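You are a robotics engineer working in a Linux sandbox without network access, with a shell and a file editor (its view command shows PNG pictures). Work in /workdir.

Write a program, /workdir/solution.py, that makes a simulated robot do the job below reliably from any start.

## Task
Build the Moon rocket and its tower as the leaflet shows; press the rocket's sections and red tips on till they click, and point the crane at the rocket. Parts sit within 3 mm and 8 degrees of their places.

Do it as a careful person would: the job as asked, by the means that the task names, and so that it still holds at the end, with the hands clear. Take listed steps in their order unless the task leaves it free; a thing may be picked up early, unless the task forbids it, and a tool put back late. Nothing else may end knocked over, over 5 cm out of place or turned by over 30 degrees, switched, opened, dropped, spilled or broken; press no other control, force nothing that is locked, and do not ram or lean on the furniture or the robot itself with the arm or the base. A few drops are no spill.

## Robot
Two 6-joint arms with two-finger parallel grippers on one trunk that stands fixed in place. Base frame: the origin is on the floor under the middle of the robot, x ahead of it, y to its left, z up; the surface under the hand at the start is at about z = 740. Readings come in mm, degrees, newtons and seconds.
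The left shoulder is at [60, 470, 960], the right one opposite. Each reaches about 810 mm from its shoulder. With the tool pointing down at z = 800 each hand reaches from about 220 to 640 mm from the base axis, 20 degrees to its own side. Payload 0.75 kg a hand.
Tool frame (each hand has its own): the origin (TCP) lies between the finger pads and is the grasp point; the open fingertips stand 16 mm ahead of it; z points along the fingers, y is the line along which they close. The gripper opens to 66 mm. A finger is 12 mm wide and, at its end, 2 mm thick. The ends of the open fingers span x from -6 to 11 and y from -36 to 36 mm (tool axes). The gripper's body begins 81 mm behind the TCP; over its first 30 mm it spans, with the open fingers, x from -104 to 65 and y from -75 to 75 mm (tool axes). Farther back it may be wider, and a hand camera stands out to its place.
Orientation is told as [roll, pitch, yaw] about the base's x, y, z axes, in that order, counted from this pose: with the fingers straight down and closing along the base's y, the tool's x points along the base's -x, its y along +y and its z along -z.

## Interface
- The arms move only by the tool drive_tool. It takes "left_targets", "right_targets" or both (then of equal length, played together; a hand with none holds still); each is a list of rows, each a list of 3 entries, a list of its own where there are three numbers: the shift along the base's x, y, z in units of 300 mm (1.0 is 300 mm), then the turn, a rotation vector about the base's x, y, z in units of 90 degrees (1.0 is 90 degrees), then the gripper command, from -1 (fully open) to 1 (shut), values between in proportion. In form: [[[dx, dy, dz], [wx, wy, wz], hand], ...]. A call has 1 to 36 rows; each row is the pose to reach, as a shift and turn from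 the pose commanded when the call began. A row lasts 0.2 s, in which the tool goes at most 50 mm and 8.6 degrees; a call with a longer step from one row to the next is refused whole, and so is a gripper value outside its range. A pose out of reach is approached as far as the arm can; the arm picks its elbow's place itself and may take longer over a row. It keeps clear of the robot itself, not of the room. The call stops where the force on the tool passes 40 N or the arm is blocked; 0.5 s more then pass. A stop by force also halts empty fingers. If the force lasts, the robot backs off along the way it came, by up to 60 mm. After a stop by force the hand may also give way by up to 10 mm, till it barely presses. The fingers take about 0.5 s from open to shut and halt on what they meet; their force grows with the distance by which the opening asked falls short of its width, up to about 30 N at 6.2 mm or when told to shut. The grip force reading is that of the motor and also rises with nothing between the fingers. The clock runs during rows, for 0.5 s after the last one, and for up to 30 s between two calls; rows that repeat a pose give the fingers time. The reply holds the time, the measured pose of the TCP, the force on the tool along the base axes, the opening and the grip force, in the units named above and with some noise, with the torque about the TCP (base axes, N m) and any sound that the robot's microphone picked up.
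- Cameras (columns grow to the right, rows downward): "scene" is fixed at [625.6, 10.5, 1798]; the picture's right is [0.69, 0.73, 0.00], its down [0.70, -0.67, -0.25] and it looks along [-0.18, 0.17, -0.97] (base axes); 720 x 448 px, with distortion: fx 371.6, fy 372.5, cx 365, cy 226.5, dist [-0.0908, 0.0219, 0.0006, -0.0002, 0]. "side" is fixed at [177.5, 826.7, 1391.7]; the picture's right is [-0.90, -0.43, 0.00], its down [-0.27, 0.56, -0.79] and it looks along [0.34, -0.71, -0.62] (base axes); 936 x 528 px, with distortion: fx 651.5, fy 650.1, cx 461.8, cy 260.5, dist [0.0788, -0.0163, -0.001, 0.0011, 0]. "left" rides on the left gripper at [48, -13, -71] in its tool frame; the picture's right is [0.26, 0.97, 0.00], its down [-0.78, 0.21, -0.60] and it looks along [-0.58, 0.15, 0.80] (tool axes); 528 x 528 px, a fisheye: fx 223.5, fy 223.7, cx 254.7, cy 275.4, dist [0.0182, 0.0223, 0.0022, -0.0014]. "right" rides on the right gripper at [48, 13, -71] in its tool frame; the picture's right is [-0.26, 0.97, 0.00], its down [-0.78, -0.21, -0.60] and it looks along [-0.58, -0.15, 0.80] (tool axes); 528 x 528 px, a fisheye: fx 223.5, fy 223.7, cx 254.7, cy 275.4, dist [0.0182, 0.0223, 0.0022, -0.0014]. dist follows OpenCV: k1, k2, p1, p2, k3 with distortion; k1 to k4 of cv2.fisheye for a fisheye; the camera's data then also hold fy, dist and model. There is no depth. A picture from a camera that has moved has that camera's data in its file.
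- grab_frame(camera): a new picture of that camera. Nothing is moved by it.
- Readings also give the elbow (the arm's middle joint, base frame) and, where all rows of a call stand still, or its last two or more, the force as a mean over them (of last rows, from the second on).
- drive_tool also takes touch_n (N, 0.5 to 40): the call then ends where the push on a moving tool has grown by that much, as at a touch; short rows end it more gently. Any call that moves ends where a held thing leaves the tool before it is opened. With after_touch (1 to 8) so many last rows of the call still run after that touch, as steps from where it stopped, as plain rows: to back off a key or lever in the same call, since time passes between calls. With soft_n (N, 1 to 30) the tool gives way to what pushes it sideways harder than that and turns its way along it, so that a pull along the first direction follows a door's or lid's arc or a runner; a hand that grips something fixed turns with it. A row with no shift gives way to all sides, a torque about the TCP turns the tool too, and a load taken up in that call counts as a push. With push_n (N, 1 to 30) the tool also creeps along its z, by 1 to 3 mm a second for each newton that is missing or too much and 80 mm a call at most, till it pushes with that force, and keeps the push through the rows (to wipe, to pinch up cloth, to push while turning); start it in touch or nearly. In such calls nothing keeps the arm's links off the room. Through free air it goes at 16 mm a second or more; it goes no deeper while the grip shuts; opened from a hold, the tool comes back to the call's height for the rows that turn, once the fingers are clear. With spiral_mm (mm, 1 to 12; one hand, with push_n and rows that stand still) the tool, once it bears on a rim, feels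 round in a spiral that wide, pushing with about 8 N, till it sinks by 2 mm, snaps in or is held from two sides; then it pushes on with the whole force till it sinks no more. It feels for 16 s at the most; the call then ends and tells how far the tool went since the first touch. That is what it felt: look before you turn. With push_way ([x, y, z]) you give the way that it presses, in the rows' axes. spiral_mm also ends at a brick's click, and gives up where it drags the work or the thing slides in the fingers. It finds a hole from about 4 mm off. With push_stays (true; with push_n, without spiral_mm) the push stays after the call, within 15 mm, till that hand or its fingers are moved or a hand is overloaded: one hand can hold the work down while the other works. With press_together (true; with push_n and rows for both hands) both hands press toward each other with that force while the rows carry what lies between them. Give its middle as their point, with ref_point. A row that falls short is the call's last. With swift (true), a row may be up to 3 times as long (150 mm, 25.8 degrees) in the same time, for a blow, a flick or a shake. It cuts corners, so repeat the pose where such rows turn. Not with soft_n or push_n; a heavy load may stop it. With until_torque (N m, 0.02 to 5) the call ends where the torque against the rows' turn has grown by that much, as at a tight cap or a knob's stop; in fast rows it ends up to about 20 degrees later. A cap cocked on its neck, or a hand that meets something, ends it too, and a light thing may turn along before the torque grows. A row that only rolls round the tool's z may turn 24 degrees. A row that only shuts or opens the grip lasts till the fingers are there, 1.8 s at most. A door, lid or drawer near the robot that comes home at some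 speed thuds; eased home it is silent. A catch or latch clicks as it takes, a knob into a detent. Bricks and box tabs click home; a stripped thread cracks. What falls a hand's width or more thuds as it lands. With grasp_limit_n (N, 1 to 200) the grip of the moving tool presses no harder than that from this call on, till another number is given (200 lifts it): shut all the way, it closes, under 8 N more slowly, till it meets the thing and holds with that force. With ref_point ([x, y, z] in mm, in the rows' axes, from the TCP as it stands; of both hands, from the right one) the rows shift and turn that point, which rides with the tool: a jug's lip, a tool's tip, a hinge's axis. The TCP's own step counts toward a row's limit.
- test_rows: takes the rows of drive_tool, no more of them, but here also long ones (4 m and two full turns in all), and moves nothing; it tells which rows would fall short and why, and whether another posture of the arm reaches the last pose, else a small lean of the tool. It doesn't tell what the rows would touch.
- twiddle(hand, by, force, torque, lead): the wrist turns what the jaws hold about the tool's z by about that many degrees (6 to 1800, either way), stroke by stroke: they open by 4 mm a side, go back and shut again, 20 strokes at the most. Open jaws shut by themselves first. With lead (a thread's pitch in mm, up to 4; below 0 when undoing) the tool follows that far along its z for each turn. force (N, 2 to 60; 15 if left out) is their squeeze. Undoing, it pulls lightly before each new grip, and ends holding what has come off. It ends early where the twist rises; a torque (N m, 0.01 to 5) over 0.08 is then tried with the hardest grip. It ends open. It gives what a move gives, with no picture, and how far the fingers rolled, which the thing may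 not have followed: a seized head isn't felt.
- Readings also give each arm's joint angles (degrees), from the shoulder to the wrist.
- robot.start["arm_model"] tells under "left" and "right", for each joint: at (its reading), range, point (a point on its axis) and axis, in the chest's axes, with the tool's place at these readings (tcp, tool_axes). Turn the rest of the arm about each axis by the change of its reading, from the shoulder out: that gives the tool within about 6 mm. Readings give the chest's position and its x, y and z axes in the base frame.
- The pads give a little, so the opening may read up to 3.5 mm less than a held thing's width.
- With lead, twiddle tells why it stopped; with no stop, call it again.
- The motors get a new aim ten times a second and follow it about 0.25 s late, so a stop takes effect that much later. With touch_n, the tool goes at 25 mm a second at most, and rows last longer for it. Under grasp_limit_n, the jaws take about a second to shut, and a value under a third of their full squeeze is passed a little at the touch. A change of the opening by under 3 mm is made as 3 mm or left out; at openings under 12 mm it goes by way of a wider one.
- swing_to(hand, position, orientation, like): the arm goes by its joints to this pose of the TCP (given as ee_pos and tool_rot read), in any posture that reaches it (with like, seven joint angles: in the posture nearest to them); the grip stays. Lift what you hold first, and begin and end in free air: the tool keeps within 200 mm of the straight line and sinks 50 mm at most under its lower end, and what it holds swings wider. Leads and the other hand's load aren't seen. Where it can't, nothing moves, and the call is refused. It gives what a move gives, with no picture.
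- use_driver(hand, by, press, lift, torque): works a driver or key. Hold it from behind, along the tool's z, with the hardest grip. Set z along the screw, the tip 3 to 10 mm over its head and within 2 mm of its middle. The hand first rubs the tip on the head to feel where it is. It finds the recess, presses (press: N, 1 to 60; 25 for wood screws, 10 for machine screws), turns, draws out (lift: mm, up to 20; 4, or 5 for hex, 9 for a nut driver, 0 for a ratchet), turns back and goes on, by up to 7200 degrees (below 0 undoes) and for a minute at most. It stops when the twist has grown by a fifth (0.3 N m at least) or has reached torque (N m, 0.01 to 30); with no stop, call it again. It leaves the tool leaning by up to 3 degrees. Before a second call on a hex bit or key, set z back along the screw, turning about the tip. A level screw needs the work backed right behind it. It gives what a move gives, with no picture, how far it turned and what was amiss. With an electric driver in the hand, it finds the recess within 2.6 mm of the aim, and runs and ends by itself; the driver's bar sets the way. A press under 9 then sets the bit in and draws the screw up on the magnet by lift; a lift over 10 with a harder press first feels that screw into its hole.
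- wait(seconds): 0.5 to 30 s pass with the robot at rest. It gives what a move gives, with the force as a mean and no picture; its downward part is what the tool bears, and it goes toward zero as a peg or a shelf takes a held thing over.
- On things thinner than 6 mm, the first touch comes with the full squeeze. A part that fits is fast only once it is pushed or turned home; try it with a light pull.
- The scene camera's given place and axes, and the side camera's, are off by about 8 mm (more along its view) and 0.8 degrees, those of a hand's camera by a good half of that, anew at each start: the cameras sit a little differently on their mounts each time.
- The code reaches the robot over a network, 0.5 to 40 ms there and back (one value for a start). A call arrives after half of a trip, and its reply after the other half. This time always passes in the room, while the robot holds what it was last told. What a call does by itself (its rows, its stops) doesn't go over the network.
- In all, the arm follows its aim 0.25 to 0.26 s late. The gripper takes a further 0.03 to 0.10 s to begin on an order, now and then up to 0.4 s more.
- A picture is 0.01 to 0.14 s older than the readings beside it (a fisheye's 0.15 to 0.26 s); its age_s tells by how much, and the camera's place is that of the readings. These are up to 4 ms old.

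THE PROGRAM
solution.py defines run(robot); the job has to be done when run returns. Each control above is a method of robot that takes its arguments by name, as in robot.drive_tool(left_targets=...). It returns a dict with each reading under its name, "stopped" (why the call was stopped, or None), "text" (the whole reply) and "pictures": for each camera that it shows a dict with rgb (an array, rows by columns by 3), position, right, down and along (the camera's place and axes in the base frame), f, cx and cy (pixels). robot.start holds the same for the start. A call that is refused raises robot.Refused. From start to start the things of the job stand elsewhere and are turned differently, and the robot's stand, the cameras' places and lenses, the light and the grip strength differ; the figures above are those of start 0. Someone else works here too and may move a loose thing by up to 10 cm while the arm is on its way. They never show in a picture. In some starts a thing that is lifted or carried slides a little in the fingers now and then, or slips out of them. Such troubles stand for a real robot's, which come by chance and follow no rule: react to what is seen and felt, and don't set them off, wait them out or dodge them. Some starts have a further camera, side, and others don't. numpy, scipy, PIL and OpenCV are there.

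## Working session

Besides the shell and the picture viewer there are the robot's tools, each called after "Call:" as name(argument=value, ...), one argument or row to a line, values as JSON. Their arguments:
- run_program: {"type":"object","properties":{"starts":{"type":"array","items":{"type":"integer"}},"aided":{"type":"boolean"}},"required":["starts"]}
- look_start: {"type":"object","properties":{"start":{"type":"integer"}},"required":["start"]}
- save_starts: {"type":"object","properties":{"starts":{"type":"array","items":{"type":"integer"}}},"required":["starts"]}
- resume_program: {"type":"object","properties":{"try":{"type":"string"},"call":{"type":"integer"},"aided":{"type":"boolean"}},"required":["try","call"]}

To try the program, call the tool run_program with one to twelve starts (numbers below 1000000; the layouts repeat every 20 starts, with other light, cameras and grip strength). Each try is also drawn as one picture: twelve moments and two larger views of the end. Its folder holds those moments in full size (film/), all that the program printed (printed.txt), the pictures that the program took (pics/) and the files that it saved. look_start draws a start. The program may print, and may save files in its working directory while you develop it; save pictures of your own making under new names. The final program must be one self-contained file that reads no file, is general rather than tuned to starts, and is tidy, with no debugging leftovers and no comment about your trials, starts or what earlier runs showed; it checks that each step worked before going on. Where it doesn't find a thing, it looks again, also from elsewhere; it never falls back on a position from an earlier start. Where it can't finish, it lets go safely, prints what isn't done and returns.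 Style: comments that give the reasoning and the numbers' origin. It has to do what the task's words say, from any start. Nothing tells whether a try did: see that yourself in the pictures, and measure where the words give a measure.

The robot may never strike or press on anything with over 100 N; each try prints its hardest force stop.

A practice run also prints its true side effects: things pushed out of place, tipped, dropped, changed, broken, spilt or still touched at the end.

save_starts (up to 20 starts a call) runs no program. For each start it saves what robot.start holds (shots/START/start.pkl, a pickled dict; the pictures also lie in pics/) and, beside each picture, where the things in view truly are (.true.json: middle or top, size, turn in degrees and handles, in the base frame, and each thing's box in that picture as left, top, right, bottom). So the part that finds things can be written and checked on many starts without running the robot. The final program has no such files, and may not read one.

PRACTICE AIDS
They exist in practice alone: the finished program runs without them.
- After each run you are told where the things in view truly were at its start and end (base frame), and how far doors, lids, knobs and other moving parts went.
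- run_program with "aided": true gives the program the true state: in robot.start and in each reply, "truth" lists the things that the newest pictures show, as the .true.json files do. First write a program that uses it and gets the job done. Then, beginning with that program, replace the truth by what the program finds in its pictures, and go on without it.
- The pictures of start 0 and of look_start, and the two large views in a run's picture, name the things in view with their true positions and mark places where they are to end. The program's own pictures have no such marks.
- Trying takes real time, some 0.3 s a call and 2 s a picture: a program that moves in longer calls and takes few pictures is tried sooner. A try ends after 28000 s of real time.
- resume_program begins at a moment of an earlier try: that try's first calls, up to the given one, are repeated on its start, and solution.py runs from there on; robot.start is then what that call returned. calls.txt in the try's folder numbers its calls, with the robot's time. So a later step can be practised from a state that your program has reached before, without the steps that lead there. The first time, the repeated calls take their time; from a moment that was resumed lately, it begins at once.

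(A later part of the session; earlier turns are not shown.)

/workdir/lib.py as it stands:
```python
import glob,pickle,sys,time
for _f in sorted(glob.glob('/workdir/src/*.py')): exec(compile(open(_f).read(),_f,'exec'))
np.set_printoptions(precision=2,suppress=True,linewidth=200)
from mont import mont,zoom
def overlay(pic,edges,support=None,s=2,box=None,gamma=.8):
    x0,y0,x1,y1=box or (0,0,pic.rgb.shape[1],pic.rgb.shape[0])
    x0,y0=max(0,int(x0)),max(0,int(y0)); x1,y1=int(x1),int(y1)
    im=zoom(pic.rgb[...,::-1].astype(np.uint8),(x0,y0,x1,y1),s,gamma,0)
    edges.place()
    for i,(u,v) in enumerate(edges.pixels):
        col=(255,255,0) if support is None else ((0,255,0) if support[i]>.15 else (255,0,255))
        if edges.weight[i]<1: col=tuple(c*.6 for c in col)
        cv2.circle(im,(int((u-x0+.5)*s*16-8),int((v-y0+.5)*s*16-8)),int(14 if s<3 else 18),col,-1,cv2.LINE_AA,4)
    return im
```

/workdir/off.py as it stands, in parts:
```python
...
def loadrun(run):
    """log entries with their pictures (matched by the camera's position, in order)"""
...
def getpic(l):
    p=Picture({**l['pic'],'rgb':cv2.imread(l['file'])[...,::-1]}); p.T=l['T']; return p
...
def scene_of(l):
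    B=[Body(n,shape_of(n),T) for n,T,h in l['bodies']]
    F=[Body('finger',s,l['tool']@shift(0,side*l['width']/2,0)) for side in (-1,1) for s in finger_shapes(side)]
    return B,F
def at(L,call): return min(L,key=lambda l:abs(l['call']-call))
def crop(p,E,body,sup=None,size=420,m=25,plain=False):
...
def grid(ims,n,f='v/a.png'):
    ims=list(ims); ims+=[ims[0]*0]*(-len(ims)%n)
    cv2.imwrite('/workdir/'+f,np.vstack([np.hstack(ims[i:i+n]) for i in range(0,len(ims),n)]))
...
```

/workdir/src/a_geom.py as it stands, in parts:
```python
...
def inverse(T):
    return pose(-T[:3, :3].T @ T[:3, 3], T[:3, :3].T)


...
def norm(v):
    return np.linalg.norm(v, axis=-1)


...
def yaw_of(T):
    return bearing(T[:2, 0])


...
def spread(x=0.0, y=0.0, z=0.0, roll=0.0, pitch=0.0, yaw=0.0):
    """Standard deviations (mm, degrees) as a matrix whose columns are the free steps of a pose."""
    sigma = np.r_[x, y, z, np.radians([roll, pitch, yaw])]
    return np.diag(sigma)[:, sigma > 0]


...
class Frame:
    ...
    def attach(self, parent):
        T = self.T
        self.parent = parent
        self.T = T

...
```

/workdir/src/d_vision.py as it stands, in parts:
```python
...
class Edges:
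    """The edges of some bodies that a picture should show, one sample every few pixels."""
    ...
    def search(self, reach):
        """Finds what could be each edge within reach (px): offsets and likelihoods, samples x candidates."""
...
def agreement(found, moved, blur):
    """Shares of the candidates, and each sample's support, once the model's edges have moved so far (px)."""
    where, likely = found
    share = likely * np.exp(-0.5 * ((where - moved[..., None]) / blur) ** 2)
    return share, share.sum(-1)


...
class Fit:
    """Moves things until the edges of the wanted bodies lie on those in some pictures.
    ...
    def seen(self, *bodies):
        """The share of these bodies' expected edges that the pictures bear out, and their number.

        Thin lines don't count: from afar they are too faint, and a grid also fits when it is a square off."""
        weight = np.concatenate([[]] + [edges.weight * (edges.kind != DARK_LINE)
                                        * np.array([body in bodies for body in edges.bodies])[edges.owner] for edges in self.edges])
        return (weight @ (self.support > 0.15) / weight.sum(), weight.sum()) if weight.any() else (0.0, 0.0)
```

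View /workdir/v/a.png

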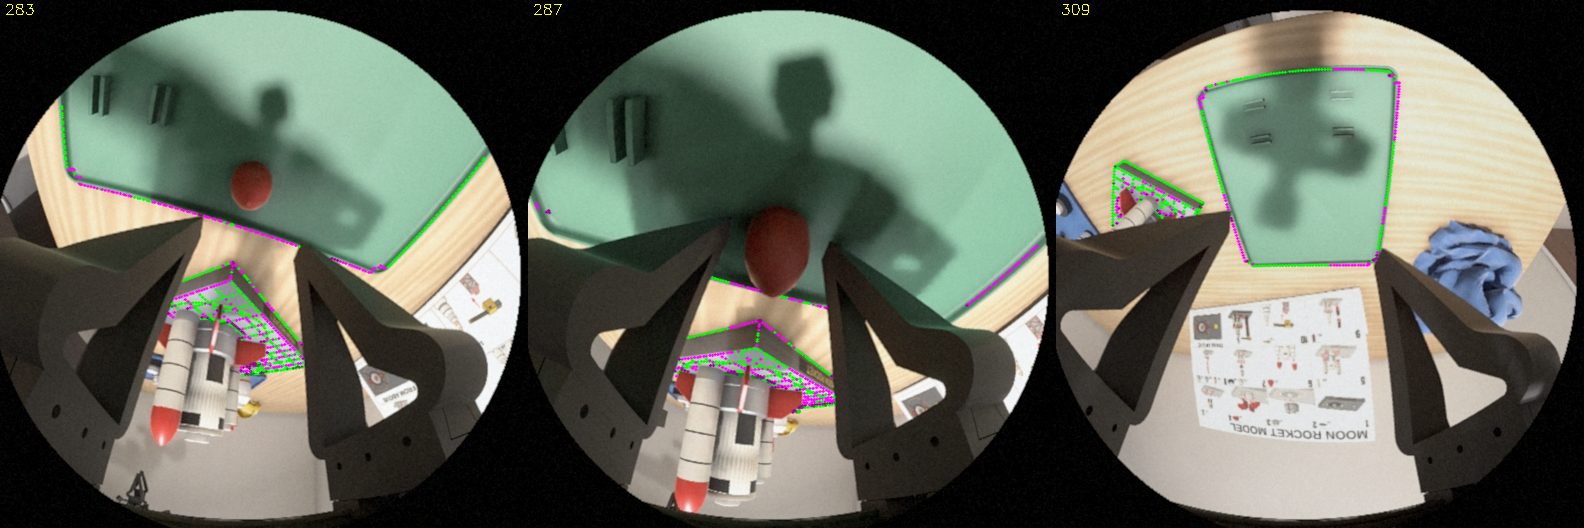

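```bash
cd /workdir && export OMP_NUM_THREADS=1 && python - <<'E'
from off import *
L=loadrun('015_start22')
for l in L:
    T=[T for n,T,h in l['bodies'] if n=='green tray'][0]
    if l['call']%3==0 or l['call']>250 and l['call']<290: print(l['call'],T[:2,3].round(1),round(yaw_of(T),2),end=' | ')
ims=[]
for c,box in ((283,(50,130,250,250)),(283,(290,180,490,300)),(287,(150,230,350,350)),(287,(328,200,528,320))):
    l=at(L,c); p=getpic(l); B,F=scene_of(l); p.fingers=F
    E=Edges(p,B,[b for b in B if b.name=='green tray']); sup=agreement(E.search(3),np.zeros(len(E.owner)),0.7)[1]
    ims.append(overlay(p,E,sup,s=3,box=box))
grid(ims,2)
E
```

```text
9 [395.6 332.9] -3.05 | 15 [396.4 330.2] -2.9 | 24 [390.7 333.9] -2.61 | 30 [388.  333.4] -2.49 | 36 [386.5 334.3] -2.36 | 48 [387.1 334.3] -2.41 | 60 [387.2 334.3] -2.4 | 66 [387.2 334.5] -2.39 | 69 [387.3 334.5] -2.39 | 87 [387.8 334.5] -2.42 | 93 [387.7 334.5] -2.41 | 108 [387.8 334.6] -2.42 | 114 [387.9 334.6] -2.45 | 117 [387.9 334.6] -2.45 | 129 [387.9 334.2] -2.48 | 156 [387.8 334.2] -2.48 | 159 [387.7 334.3] -2.47 | 162 [387.8 334.1] -2.49 | 180 [387.5 334.2] -2.48 | 189 [387.3 334.2] -2.49 | 204 [387.3 334.2] -2.49 | 210 [387.2 334.2] -2.48 | 213 [387.2 334.3] -2.48 | 228 [387.1 334.3] -2.47 | 234 [387.1 334.3] -2.46 | 240 [387.1 334.3] -2.46 | 255 [387.2 334.2] -2.47 | 257 [386.9 334.2] -2.46 | 259 [386.8 334.2] -2.45 | 261 [386.8 334.2] -2.45 | 264 [386.8 334.2] -2.44 | 267 [386.7 334.2] -2.44 | 269 [386.7 334.1] -2.45 | 280 [386.7 334.1] -2.45 | 283 [386.7 334.1] -2.47 | 285 [388.5 333.4] -4.65 | 287 [388.6 333.4] -4.67 | 287 [388.6 333.4] -4.67 | 291 [388.6 333.4] -4.67 | 309 [388.7 333.6] -4.68 | 315 [388.8 333.5] -4.69 | 321 [388.9 333.4] -4.7 | 327 [389.  333.4] -4.71 | 333 [389.1 333.3] -4.71 | 339 [389.2 333.2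] -4.72 | 345 [389.3 333.2] -4.72 | 351 [389.3 333.1] -4.73 | 
```

View /workdir/v/a.png

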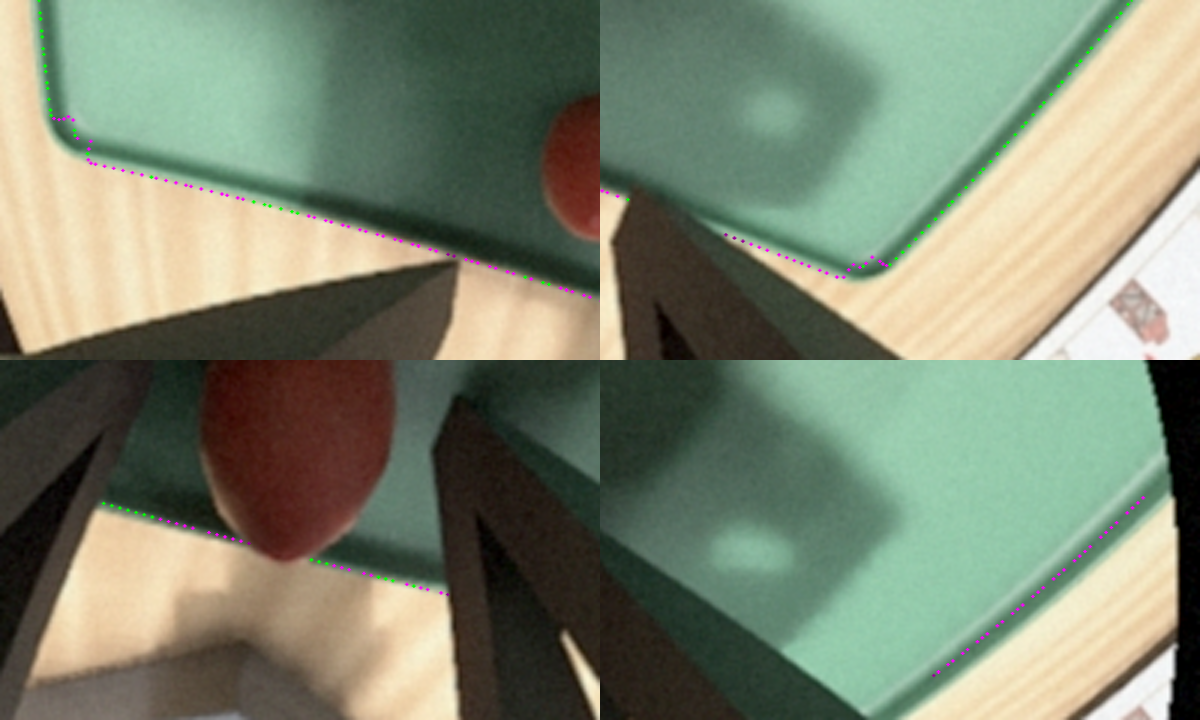

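```bash
cd /workdir && sed -n '/^ 287 .*TAKE/,/^ 358 .*MISHAP/p' runs/015_start21/log.txt | cut -c1-230
```

```text
 287   530 TAKE tip [394. 265. 744.] lean 0 left tilt 12 grip [ 0.  0. 13.] to red tip
 289   539  travel left [395. 265. 826.] [ 2.6 -0.3  3.9] q [-36.  18. 115.  15.  41. -64.] lead [-0.1 -0.9 -0.3  0.3  0.2 -0.3]
 290   539   look g 1.00/170 p 0.75/91 arm [-1.1  0.4 -0.9] | tip 0.91/95 [-1.7 -1.2  0.   0.   0.   0. ]  
 291   541   move [-0.3 -0.5 -0.1]  F [ 1.7 -1.3  1.9]
 292   541   look g 0.98/160 p 0.65/46 arm [-0.2 -0.1 -0.2] | tip 0.80/108 [-0.7 -0.5  0.   0.   0.  -0. ]  
 293   544   move [-2.4  1.9 -2.3]  F [-2.2  1.3  1.5]
 294   544   look g 0.94/126 arm [-1.3  0.1  1.3] | tip 0.81/129 [ 0.1  0.9  0.   0.   0.  -0. ]  
 295   545   move [-0.8  0.6 -0.7]  F [-4.8  4.1  6.1]
 296   546   grip 0 -> 25.1 18.0 [ 2.6 -1.3  0.1]
 297   548   move [-0.6  1.5 -1.4]  F [-0.8  0.3 -3.2]
 298   548   look g 1.00/134 p 1.00/21 arm [ 0.1 -0.9 -1.9] | tip 0.93/128 [-5.2  0.2  0.6 -0.3 -3.   0.1]  
 298   548  MOUNT
 299   554  travel left [414.  32. 912.] [-0.6  1.3 -2.5] q [-52.  40.  58.   4.  74. -21.] lead [ 0.2 -1.4 -0.4 -0.2 -0.4  0.5]
 300   554   look g 0.80/71 b 0.96/105 p 0.98/298 arm [-1.3 -0.6  0.8] | tip 0.96/124 [-0.1  0.1 -0.3 -0.3 -0.7  0. ] | booster 0.73/53 [ 0.6  0.6 -0.   0.   0.  -0. ] part [-1.2  1.5 31.3  1.1 -1.2  0.2] 
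 301   556   move [3.  0.2 3.1] part [ 3.1  0.1 14.9 -0.5 -0.4 -0.1] F [ 1.7 -1.6  2.5]
 302   556   look g 0.65/60 b 0.91/91 p 0.96/277 arm [0.  0.1 0. ] | tip 0.98/123 [ 0.2 -0.  -0.1 -0.   0.2  0. ] | booster 0.63/55 [ 0.2 -0.2 -0.1  0.   0.   0. ] part [ 2.6 -0.4 14.8 -0.6 -0.4 -0.1] 
 303   557   move [-0.2  0.2 -0.8] part [-0.2  0.1 10.5 -0.1 -0.  -0.1] F [-1.9  2.1  0.9]
 304   558   move [ 0.2 -0.1 -1.1] part [ 0.1 -0.   3.7  0.2  0.3 -0.1] F [-0.9  1.1  1.2]
 305   560   grip 0 -> 25.1 18.3 [ 0.  -0.1 -0.2]
 306   561     pressing part [-0.3  0.6  0.1  0.6  0.5 -0.1] F [-1.5  3.  10.2] w 25.1
 307   563     pressing part [-0.1  1.  -3.1  0.7  0.5 -0.1] F [ 2.5 -0.9 15.3] w 24.7
 308   564     pressing part [-0.2  1.4 -3.   0.8  0.7 -0. ] F [ 0.   2.4 18.6] w 24.7
 309   566     pressing part [ 0.   1.4 -3.2  0.7  0.6 -0. ] F [ 2.9 -3.  24.4] w 24.7
 310   567     pressing part [-0.2  1.7 -2.9  0.8  0.7  0.1] F [ 2.1 -1.7 27.7] w 24.7
 311   569     pressing part [ 0.   1.4 -4.1  0.7  0.7  0.2] F [ 1.5 -0.6 28.1] w 25.1
 312   571   pressed [10, 16, 21, 26, 30, 34] part [ 0.3  0.8 -3.9  0.5  0.7  0.1] F [ 0.8 -1.2  1.1]
 313   572   grip 0 -> 25.1 17.8 [ 0.4 -0.1 -0.4]
 314   573     pressing part [ 1.   0.3 -4.4  0.5  0.6  0.2] F [-2.1  2.8 12.7] w 25.1
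 315   575     pressing part [ 1.1  0.4 -4.9  0.5  0.6  0.2] F [ 2.1 -0.9 18.2] w 25.1
 316   576     pressing part [ 0.9  0.5 -9.4  0.6  0.7  0.3] F [ 3.4 -3.2 19.1] w 24.7
 317   578   pressed [10, 16, 21, 26, 30, 34] part [ 1.   0.2 -9.2  0.6  0.7  0.3] F [-0.4  1.2  1. ]
 318   579   grip 42.0 -> 41.8 0.1 [ 0.  -1.  -0.1]
 319   582   move [-0.8  1.1 -6.8]  F [-0.7  0.3 -3.2]
 319   582  CONFIRM
 320   582   look g 0.85/71 b 0.96/95 p 0.96/307 MOVED[-2.2 -0.1  0.3] arm [-3.1 -0.3  0.3] | tip 1.00/92 [-1.4  0.6 -1.  -0.1  1.4 -0. ]  
 320       MISHAP the red tip isn't home
 320   582 TAKE tip [414.  30. 860.] lean 1 left tilt 12 grip [ 0.  0. 13.] to red tip
 321   585  travel left [414.  30. 941.] [ 1.  -1.2  1. ] q [-52.  37.  58.   5.  73. -21.] lead [ 0.1 -1.4 -0.9  0.1  0.3 -0.1]
 322   585   look g 0.83/60 b 0.96/132 p 0.97/324 arm [-1.2 -0.8  0. ] | tip 1.00/73 [ 0.  -0.1  0.   0.   0.  -1.1]  
 323   587   move [ 1.2 -1.2  5.5]  F [ 0.9 -1.5  2.2]
 324   587   look g 0.93/58 b 0.98/105 p 0.99/314 arm [-0.9 -0.3 -0.1] | tip 1.00/82 [ 0.1 -0.   0.  -0.   0.   0.1]  
 325   588   move [1.  0.  1.3]  F [-0.2  0.1  1.9]
 326   591   move [1.7 1.  0.5]  F [ 1.  -1.1  1.1]
 327   591   look g 0.92/51 b 0.98/57 p 0.95/251 arm [-1.7 -0.3  0.1] | tip 1.00/111 [ 0.2  0.1  0.   0.  -0.  -0.5]  
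 328   593   grip 0 -> 24.7 18.5 [-0.2  0.1 -0.2]
 329   595   move [-1.1  2.  -6.9] part [ 0.3  2.4 12.1  0.9 -1.  -1.1] F [-0.2  1.3 -2.9]
 330   595   look g 0.93/57 b 0.95/72 p 0.96/270 arm [-0.4 -0.2  0.2] | tip 0.91/124 [ 0.6 -0.  -1.5 -0.  -3.6 -0. ] part [-1.1  2.8 13.1 -1.1 -4.  -1.1] 
 330   595  MOUNT
 331   597  travel left [414.  29. 913.] [2.4 1.4 1.5] q [-51.  41.  55.   3.  76. -20.] lead [-0.  -1.2 -1.   0.   0.4  0. ]
 332   597   look g 0.90/67 b 0.96/109 p 0.97/293 arm [-1.2 -0.3 -0. ] | tip 0.93/124 [-0.1  0.1  0.  -0.1 -0.3  0. ] | booster 0.91/59 [-0.3  0.1  0.   0.   0.  -0. ] part [ 1.1  1.2 34.1 -0.3 -0.5  0.2] 
 333   599   move [ 2.4 -0.5  3.2] part [ 2.5 -0.7 15.  -0.4 -0.2 -0. ] F [ 1.2 -0.4  1.8]
 334   599   look g 0.92/62 b 0.96/79 p 0.96/251 arm [-0.7 -0.3  0.5] | tip 0.90/124 [ 0.2 -0.  -0.1 -0.1  0.   0. ] | booster 0.74/45 [ 0.1  0.1 -0.   0.   0.   0. ] part [ 1.7 -0.9 15.  -0.3 -0.3  0.1] 
 335   600   move [ 0.2 -0.9 -0.1] part [ 0.2 -0.9 11.1 -0.  -0.1 -0.2] F [ 0.2 -0.4  0.9]
 336   601   move [-0.2 -0.5 -0.7] part [-0.2 -0.4 10.6  0.1  0.1  0.1] F [ 5.5 -6.6  0.3]
 337   603   move [-0.7  1.2  0.5] part [-0.8  1.2  5.3  0.2  0.3  0.1] F [-2.6  2.9 -0.8]
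 338   604     pressing part [-1.4  3.2  3.1  0.6  0.8  0.1] F [0.4 0.3 0.9] w 24.7
 339   606   pressed [4, 8] part [-2.   4.7  3.   0.9  0.9  0.1] F [-2.7  3.9  0.3]
 340   607   grip 0 -> 24.7 18.0 [ 0.2 -0.1  0.1]
 341   609     pressing part [-3.1  5.4  0.7  1.1  1.3  0.1] F [-0.6  0.4  8.7] w 24.7
 342   610     pressing part [-2.8  5.6  0.5  1.1  1.3  0.1] F [-0.2  0.2 14.5] w 24.7
 343   612     pressing part [-3.4  6.4 -0.7  1.3  1.6  0.1] F [ 3.5 -3.2 18.2] w 24.7
 344   614     pressing part [-3.3  6.1 -1.9  1.1  1.5  0.2] F [ 2.9 -4.5 21.2] w 24.7
 345   615     pressing part [-3.3  6.6 -2.   1.3  1.6  0.2] F [ 2.2 -2.4 24.9] w 24.7
 346   617     pressing part [-3.   6.7 -3.4  1.   2.   0.5] F [ 1.3 -2.6 26.1] w 23.6
 347   619   pressed [10, 16, 21, 26, 30, 34] part [-3.1  6.1 -3.1  0.9  1.9  0.4] F [ 2.6 -3.2  1.8]
 348   620   grip 0 -> 23.6 19.2 [ 0.   0.1 -0. ]
 349   622     pressing part [-3.2  6.2 -3.3  0.7  2.2  0.6] F [ 1.1 -1.2  9.6] w 23.6
 350   623     pressing part [-3.   6.  -3.4  0.5  2.2  0.6] F [ 4.  -5.3 16.8] w 23.6
 351   624     pressing part [-3.1  6.4 -3.4  0.7  2.2  0.6] F [-1.6  0.5 17.4] w 23.6
 352   626     pressing part [-2.9  6.2 -3.6  0.6  2.3  0.7] F [ 3.5 -3.9 25.1] w 23.6
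 353   628     pressing part [-2.9  6.2 -3.6  0.5  2.3  0.7] F [ 2.7 -4.4 27.8] w 23.6
 354   629     pressing part [-2.6  6.2 -3.8  0.5  2.2  0.7] F [ 5.5 -6.6 33.6] w 23.6
 355   631   pressed [10, 16, 21, 26, 30, 34] part [-3.   6.3 -3.3  0.6  2.3  0.7] F [-0.8  0.7  1.2]
 356   632   grip 42.0 -> 41.4 0.0 [0.4 0.  0.5]
 357   635   move [-0.9  1.9 -5.1]  F [-0.2  0.6 -3. ]
 357   635  CONFIRM
 358   635   look g 0.79/80 b 0.97/98 p 0.97/326 arm [-2.3 -0.6  0.6] | tip 1.00/95 [-0.4 -0.1 -0.6 -1.2  0.4 -0. ]  
 358       MISHAP the red tip isn't home
```

```bash
cd /workdir && export OMP_NUM_THREADS=1 && python - <<'E'
from off import *
for r in ('015_start21','015_start25'):
  L=loadrun(r)
  for l in L[::8]:
    print(l['call'],l['hand'][0],*[np.r_[T[:2,3],yaw_of(T)].round(1) for n,T,h in l['bodies'] if n in('pad','green tray','blue tray')],[T[:2,3].round(1).tolist() for n,T,h in l['bodies'] if n in('booster',)])
E
grep -h -B1 -A1 "snap" runs/015*/log.txt | grep -E "pressing|snap" | cut -c1-140; grep -h "grip 0" runs/015_start21/log.txt | awk '{print $6,$7}' | tr '\n' ';'
```

```text
7 r [398.7 340.9   0.5] [ 404.3 -214.    -2.4] [411.8  34.7 174.5] []
24 l [401.3 337.1   1. ] [ 407.4 -218.3   -2.5] [414.8  30.3 174.6] []
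41 l [394.9 336.6   1.5] [ 405.1 -218.4   -2.1] [410.8  30.2 175. ] [[493.1, 266.0], [489.0, 325.0]]
64 l [394.2 337.2   1.7] [ 405.1 -217.9   -2.1] [410.   33.4 175.3] [[492.5, 266.9], [488.1, 326.0]]
95 l [393.7 337.7   1.8] [ 405.7 -217.8   -2. ] [409.9  33.9 175.5] [[489.0, 266.5], [487.2, 326.0]]
122 l [389.  339.2   1.6] [ 406.  -218.2   -2.1] [410.8  33.  175.5] [[484.1, 267.7], [482.5, 327.2]]
163 l [389.4 339.3   1.8] [ 406.1 -218.1   -2.1] [411.2  32.6 175.6] [[484.7, 268.2], [482.9, 327.6]]
192 l [389.  339.3   1.9] [ 406.1 -218.1   -2.1] [410.5  33.5 175.7] [[484.4, 268.2], [485.4, 327.2]]
231 l [389.2 339.2   1.9] [ 404.7 -215.    -3.6] [411.4  33.2 175.5] [[488.0, 268.1], [327.3, 39.9]]
261 l [389.6 338.9   2. ] [ 403.6 -216.5   -4.1] [411.1  32.7 175.3] [[415.6, 32.3], [326.9, 39.5]]
292 l [390.  338.7   1.9] [ 403.6 -216.7   -4.1] [411.   32.1 175.2] [[415.5, 31.8], [326.0, 39.1]]
327 l [390.7 338.    1.8] [ 402.9 -218.    -4.3] [408.4  30.9 175.3] [[412.1, 30.1], [323.3, 37.6]]
369 l [392.8 335.8   1.4] [ 400.8 -220.8   -4.7] [408.4  28.5 174.9] [[412.3, 27.5], [323.4, 35.8]]
411 l [396.5 331.7   0.7] [ 397.1 -225.4   -5.5] [408.   23.9 174.1] [[411.9, 23.2], [323.1, 32.5]]
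452 l [401.  326.7  -0.2] [ 392.6 -230.7   -6.5] [407.5  18.6 173.1] [[411.5, 17.5], [322.8, 28.6]]
494 l [403.7 323.8  -0.7] [ 390.  -233.7   -7. ] [407.1  15.6 172.7] [[412.8, 14.6], [322.4, 26.2]]
529 l [404.8 322.6  -0.9] [ 388.9 -234.9   -7.3] [407.   14.3 172.6] [[410.8, 13.2], [322.4, 25.1]]
7 r [440.5 241.9   0.4] [ 437.6 -314.1   -0.6] [ 412.4  -48.4 -120.6] []
24 l [437.5 241.5   1. ] [ 436.6 -314.5   -0.5] [ 411.1  -48.2 -120.3] []
40 l [434.7 241.4   1.1] [ 435.7 -314.5   -0.4] [ 409.2  -48.3 -120.1] [[528.1, 228.7], [529.5, 169.0]]
76 l [434.3 241.8   1.2] [ 435.5 -314.2   -0.3] [ 408.2  -46.2 -120.6] [[527.7, 229.2], [529.2, 169.5]]
123 r [434.5 242.1   1.3] [ 436.4 -313.8   -0.2] [ 408.8  -45.3 -120.5] [[528.0, 229.6], [529.5, 169.9]]
153 l [434.8 243.5   1.6] [ 438.9 -312.4   -0. ] [ 407.4  -43.9 -120.3] [[528.3, 231.7], [530.3, 172.0]]
170 l [435.  243.6   1.7] [ 439.1 -312.3   -0. ] [ 407.5  -43.8 -120.3] [[527.0, 234.0], [529.3, 175.0]]
187 l [434.8 243.6   1.7] [ 438.9 -312.3   -0. ] [ 407.4  -43.8 -120.3] [[526.7, 233.7], [529.2, 174.5]]
204 l [434.9 243.4   1.8] [ 438.7 -312.4   -0. ] [ 407.4  -43.9 -120.3] [[527.4, 234.4], [529.7, 175.2]]
221 l [435.  243.3   1.8] [ 438.5 -312.5   -0.1] [ 407.4  -44.  -120.3] [[527.1, 234.9], [529.5, 175.7]]
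238 l [435.1 243.1   1.8] [ 438.3 -312.6   -0.1] [ 407.5  -44.2 -120.3] [[527.3, 234.4], [529.6, 175.0]]
 202   382     pressing part [ 0.4  0.8  2.   0.5 -0.3 -0.1] F [ 0.7  0.6 18.4] w 49.0
 203         !! ['heard: snap']
 203   383     pressing part [ 0.8  0.6  0.8  0.4 -0.3 -0.1] F [-0.3  0.3 21.5] w 49.0
 282   522     pressing part [-0.5  0.2  2.  -0.6  0.8  0. ] F [0.6 3.7 9.7] w 24.7
 283         !! ['heard: snap']
 283   524     pressing part [ 0.1 -0.   0.7 -0.6  1.   0. ] F [ 0.2  2.  14.9] w 24.7
 199   384     pressing part [-0.4 -0.4  1.8 -0.3 -0.2  0.4] F [ 0.2 -1.  18.1] w 48.3
 200         !! ['heard: snap']
 200   385     pressing part [ 0.7 -1.5  0.8 -0.5 -0.3  0.4] F [ 3.4 -3.5 21.4] w 48.3
 275   503     pressing part [-1.1 -0.4  0.1 -0.4  0.4  0.8] F [ 0.6 -0.3  9.3] w 24.6
 276         !! ['heard: snap']
 276   504     pressing part [-2.3 -0.7 -1.1 -0.3  0.8  0.6] F [ 2.7  0.5 13.7] w 24.6
 302   547     pressing part [-2.5  1.4 -0.4  0.5  0.6 -0.2] F [ 1.6 -1.8 18.9] w 24.6
 303         !! ['heard: snap']
 303   549     pressing part [-2.7  2.2 -1.2  0.8  0.7 -0.2] F [ 1.9 -1.6 24.1] w 24.6
58.9 21.5;2.7 32.3;2.7 32.7;2.7 32.2;2.7 31.7;49.0 21.9;49.0 22.2;24.7 21.6;24.7 22.4;24.7 17.5;24.7 18.0;25.1 18.0;25.1 18.3;25.1 17.8;24.7 18.5;24.7 18.0;23.6 19.2;24.7 17.9;24.7 18.0;23.9 18.8;25.1 18.3;25.1 18.7;24.3 16.7;25.1 18.9;25.1 18.8;25.1 18.0;24.7 17.6;25.1 17.9;25.1 18.1;25.1 17.8;25.1 18.3;25.1 18.6;25.1 17.8;
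```

```bash
cd /workdir && export OMP_NUM_THREADS=1 && cat > camfit.py <<'E'
"""camfit.py RUN.. : free camera fit against each landmark separately -> runs/RUN/cam.pkl"""
from off import *
for r in sys.argv[1:]:
    L=loadrun(r); out=[]; seen=set()
    for l in L:
        if l['file'] in seen or not l['file']: continue
        seen.add(l['file'])
        p=getpic(l); B,F=scene_of(l)
        for f in F: f.attach(p)
        p.fingers=F
        for b,(n,T,h) in zip(B,l['bodies']):
            if h: b.attach(p)
        for b in B:
            if b.name in ('pad','green tray','blue tray'):
                p.T=l['T']; S=spread(5,5,5,1,1,1)
                f=Fit([p],B,[b],{p:S},None,(8,3,3),0); sh,n=f.seen(b)
                if n>40 and sh>.6:
                    Si=np.linalg.inv(S)
                    out.append(dict(call=l['call'],hand=l['hand'],q=l['q'],name=b.name,land=b.T,cam=p.T,info=Si@(f.information-np.eye(6))@Si,share=sh,n=n,mount=inverse(l['tool'])@l['T'],held=[n for n,T,h in l['bodies'] if h==l['hand']],est=l['T']))
    pickle.dump(out,open(f'runs/{r}/cam.pkl','wb')); print(r,len(out))
E
(python camfit.py 015_start21 & python camfit.py 015_start22 015_start25; wait); sed -n '/^ 115 .*TAKE/,/^ 162 /p' runs/015_start25/log.txt | cut -c1-200 | head -60
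```

```text
015_start21 315
015_start22 221
015_start25 166
 115   253 TAKE fin [328. 192. 744.] lean 0 right tilt 49 grip [ 4.  0. 25.] to fin
 117   264  travel right [329. 185. 824.] [ -4.4  -3.2 -18.8] q [ 61.  63.  48.  45.  35. -62.] lead [-0.3 -1.4 -0.5  0.  -0.4  0. ]
 118   264   look g 0.68/180 arm [-0.8  2.  -2.3] | fin 0.84/119 [-1.   2.7  0.   0.   0.  -0.7]  
 119   266   move [1.2 1.1 3.7]  F [-1.1 -3.   1.3]
 120   266   look g 0.78/175 arm [ 0.1  1.  -0.3] | fin 0.82/124 [ 0.2  0.5  0.   0.   0.  -0.2]  
 121   267   move [-1.3 -0.8 -1. ]  F [0.6 1.6 0.4]
 122   269   move [ 2.1 -1.4 -0.3]  F [-3.6 -5.2  2.5]
 123   269   look g 0.64/141 arm [ 0.2  0.1 -0.1] | fin 0.70/107 [ 0.6  0.3  0.   0.   0.  -0. ]  
 124   270   move [ 4.1 -0.9  1.3]  F [ 3.7  5.1 -2. ]
 125   271   move [ 1.7 -2.1 -2.6]  F [ 2.2  1.2 -1.5]
 126   272   grip 0 -> 2.9 25.9 [-0.5 -0.  -0. ]
 127   274   move [-1.2 -1.5 -7.4]  F [ 2.2  3.  -2.3]
 128   274   look g 0.68/166 arm [-1.9  0.7  0.4] | fin 0.95/61 [-1.4 -0.2 -1.1 -0.1 -0.8  0.5]  
 128   274  MOUNT
 130   285  travel right [340. -92. 847.] [3.5 2.6 7.6] q [ 67.  23. 116. -80.  37. 119.] lead [-0.1 -1.  -0.2 -0.8  0.3  0.6]
 131   285   look g 0.97/74 b 0.93/74 p 0.79/503 arm [ 1.8  0.6 -0. ] | fin 0.98/60 [-0.3 -0.2  0.8  0.2  0.3 -0.1] | tail 0.85/278 [-0.9  0.1 -0.2  0.   0.   0. ] part [ 5.6  2.8 65.7  0.7 -0.2 -0.4]
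 132   287   move [ 0.1 -0.8  0.7] part [ 0.2 -0.7 39.   0.3 -0.2 -0. ] F [ 0.1 -0.1  1.9]
 133   287   look g 0.97/65 b 0.97/65 p 0.77/546 arm [-0.4  0.4 -0.6] | fin 0.91/58 [ 0.1  0.   0.2 -0.2  0.3  0. ] | tail 0.92/198 [-0.2  0.2 -0.1  0.   0.  -0. ] part [ 0.2 -0.5 37.2  0.4 -0.   0.1]
 134   288   move [ 0.5 -0.7 -0.5] part [ 0.5 -0.8 30.7 -0.2  0.1 -0. ] F [-0.9 -2.3  1.5]
 135   292   move [0.8 0.3 0.8] part [ 0.9  0.2  1.8 -0.2 -0.1 -0.1] F [-1.5 -3.4  4.1]
 136   293     pressing part [ 1.   0.7  1.8  0.1 -0.3 -0.2] F [-0.4 -0.9  6.7] w 2.9
 137   295     pressing part [ 1.3  1.2  1.7  0.3 -0.3 -0.3] F [-1.  -2.8 13.8] w 2.9
 138   296     pressing part [ 1.4  1.1  1.7  0.  -0.2 -0.3] F [-0.2 -3.9 17.7] w 2.9
 139   298     pressing part [ 1.4  1.   1.7 -0.  -0.2 -0.4] F [-1.4 -3.3 23.8] w 2.9
 140   299   pressed [5, 10, 16, 22] part [ 1.4  1.3  1.9  0.2 -0.1 -0.6] F [-1.  -1.5  1.1]
 141   301   grip 19.8 -> 19.9 0.1 [ 0.9 -1.1  0.3]
 142   304   move [0.5 0.2 0.4]  F [ 1.7  4.2 -3.3]
 142   304  CONFIRM
 143   304   look g 0.96/69 b 0.95/65 p 0.80/501 arm [-1.1 -0.5 -0.8] | fin 0.95/91 [-1.2  1.2  1.4  2.4  0.2 -0. ]  
 145   314  travel right [ 280. -520. 1040.] [-0.5 -0.4  4.3] q [-14. -25. 118.   1.  88. -15.] lead [ 0.2 -0.2 -0.3  0.  -0.1  0.1]
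 145   314 TAKE fin [370. 197. 744.] lean 0 left tilt 34 grip [10.  0. 22.] to fin
 146   322  travel left [370. 188. 824.] [-0.6 -2.4 -5.4] q [-29.  21. 120. -60.  33. 109.] lead [ 0.3 -1.  -0.3  0.3  0.1 -0.3]
 147   322   look g 0.61/146 b 0.83/11 p 0.63/73 arm [-1.5  1.8 -0.8] | fin 0.40/98 [ 1.6 -0.8  0.   0.   0.  -0.1]  
 147       MISHAP the fin isn't where it was
 147   322  SEARCH
 148   328  travel left [318. 243. 950.] [3.  2.3 2.6] q [-41.  -6. 118.  -1.  55.   0.] lead [-0.2 -0.6 -0.4 -0.1  0.1 -0.2]
 149   328   look g 0.90/187 p 0.90/70 arm [-1.5  1.6 -0.1]  
 150   332  travel left [318. 243. 925.] [-0.  -2.7 -0.9] q [-38.  -1. 119. -10.  53.  49.] lead [-0.  -1.  -0.2  0.2 -0.2 -0.2]
 151   332   look g 0.75/215 b 0.94/69 p 0.74/222 arm [-1.2 -0.6 -0.8]  
 152   338  travel left [318. 243. 925.] [0.5 0.7 1.1] q [-45.  -2. 120.   6.  53. -48.] lead [ 0.1 -0.6 -0.6 -0.   0.2  0.2]
 153   338   look g 0.90/244 p 0.74/205 arm [-1.1  1.3 -0.8]  
 154   341  travel left [318. 243. 905.] [ 1.1 -1.6  0.1] q [-41.  11. 108.  -2.  70.   1.] lead [ 0.1 -0.7 -0.4 -0.1  0.2  0.1]
 155   341   look g 0.96/162 p 0.94/100 arm [-0.8  0.7  1.1]  
           FIND fin 0.64 [376. 195. 744.] yaw -91 lean 0 views 4 cpu 1.6
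 155   341 TAKE fin [376. 195. 744.] lean 0 left tilt 34 grip [10.  0. 22.] to fin
 156   351  travel left [376. 186. 824.] [ 0.6 -1.  -1.2] q [-28.  21. 118. -58.  35. 108.] lead [ 0.1 -0.8 -0.4  0.2  0.   0.1]
 157   351   look g 0.55/146 p 0.80/99 arm [-0.1 -0.4 -0.4] | fin 0.58/59 [1.9 0.4 0.  0.  0.  3. ]  
 158   353   move [1.9 1.  0.4]  F [ 0.9 -0.9  2.4]
 159   353   look g 0.60/149 b 0.92/26 p 0.72/89 arm [ 0.3 -0.6 -0.5] | fin 0.55/82 [-0.  -0.5  0.   0.   0.  -0.1]  
 160   355   move [-1.2  0.7 -0.7]  F [-1.3  1.9  0.4]
 161   355   look g 0.78/78 p 0.69/83 arm [ 0.1 -0.1 -0.5] | fin 0.32/107 [ 0.8 -0.6  0.   0.   0.   2.2]  
 161       MISHAP the fin isn't where it was
 162   357   move [-2.6 -1.1 -1.8]  F [ 3.1 -1.9 -4.6]
```

```bash
cd /workdir && export OMP_NUM_THREADS=1 && cat >> off.py <<'E'
def showc(L,call,name,near=None,size=380,m=25,plain=False,also=()):
    l=at(L,call); p=getpic(l); B,F=scene_of(l); p.fingers=F
    C=[b for b in B if b.name==name]; b=min(C,key=lambda b:norm(b.T[:2,3]-(l['tool'][:2,3] if near is None else near)))
    E=Edges(p,B,[b]+[x for x in B if x.name in also]); sup=agreement(E.search(3),np.zeros(len(E.owner)),0.7)[1] if len(E.owner) else None
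    im=crop(p,E,b,sup,size,m,plain); cv2.putText(im,str(l['call']),(4,14),0,.5,(0,255,255)); return im
E
python - <<'E'
from off import *
L=loadrun('015_start25')
grid([showc(L,c,'fin',(373,193),m=35) for c in (72,118,147,151,155,159,161,165)],4)
E
```

```text
(no output)
```

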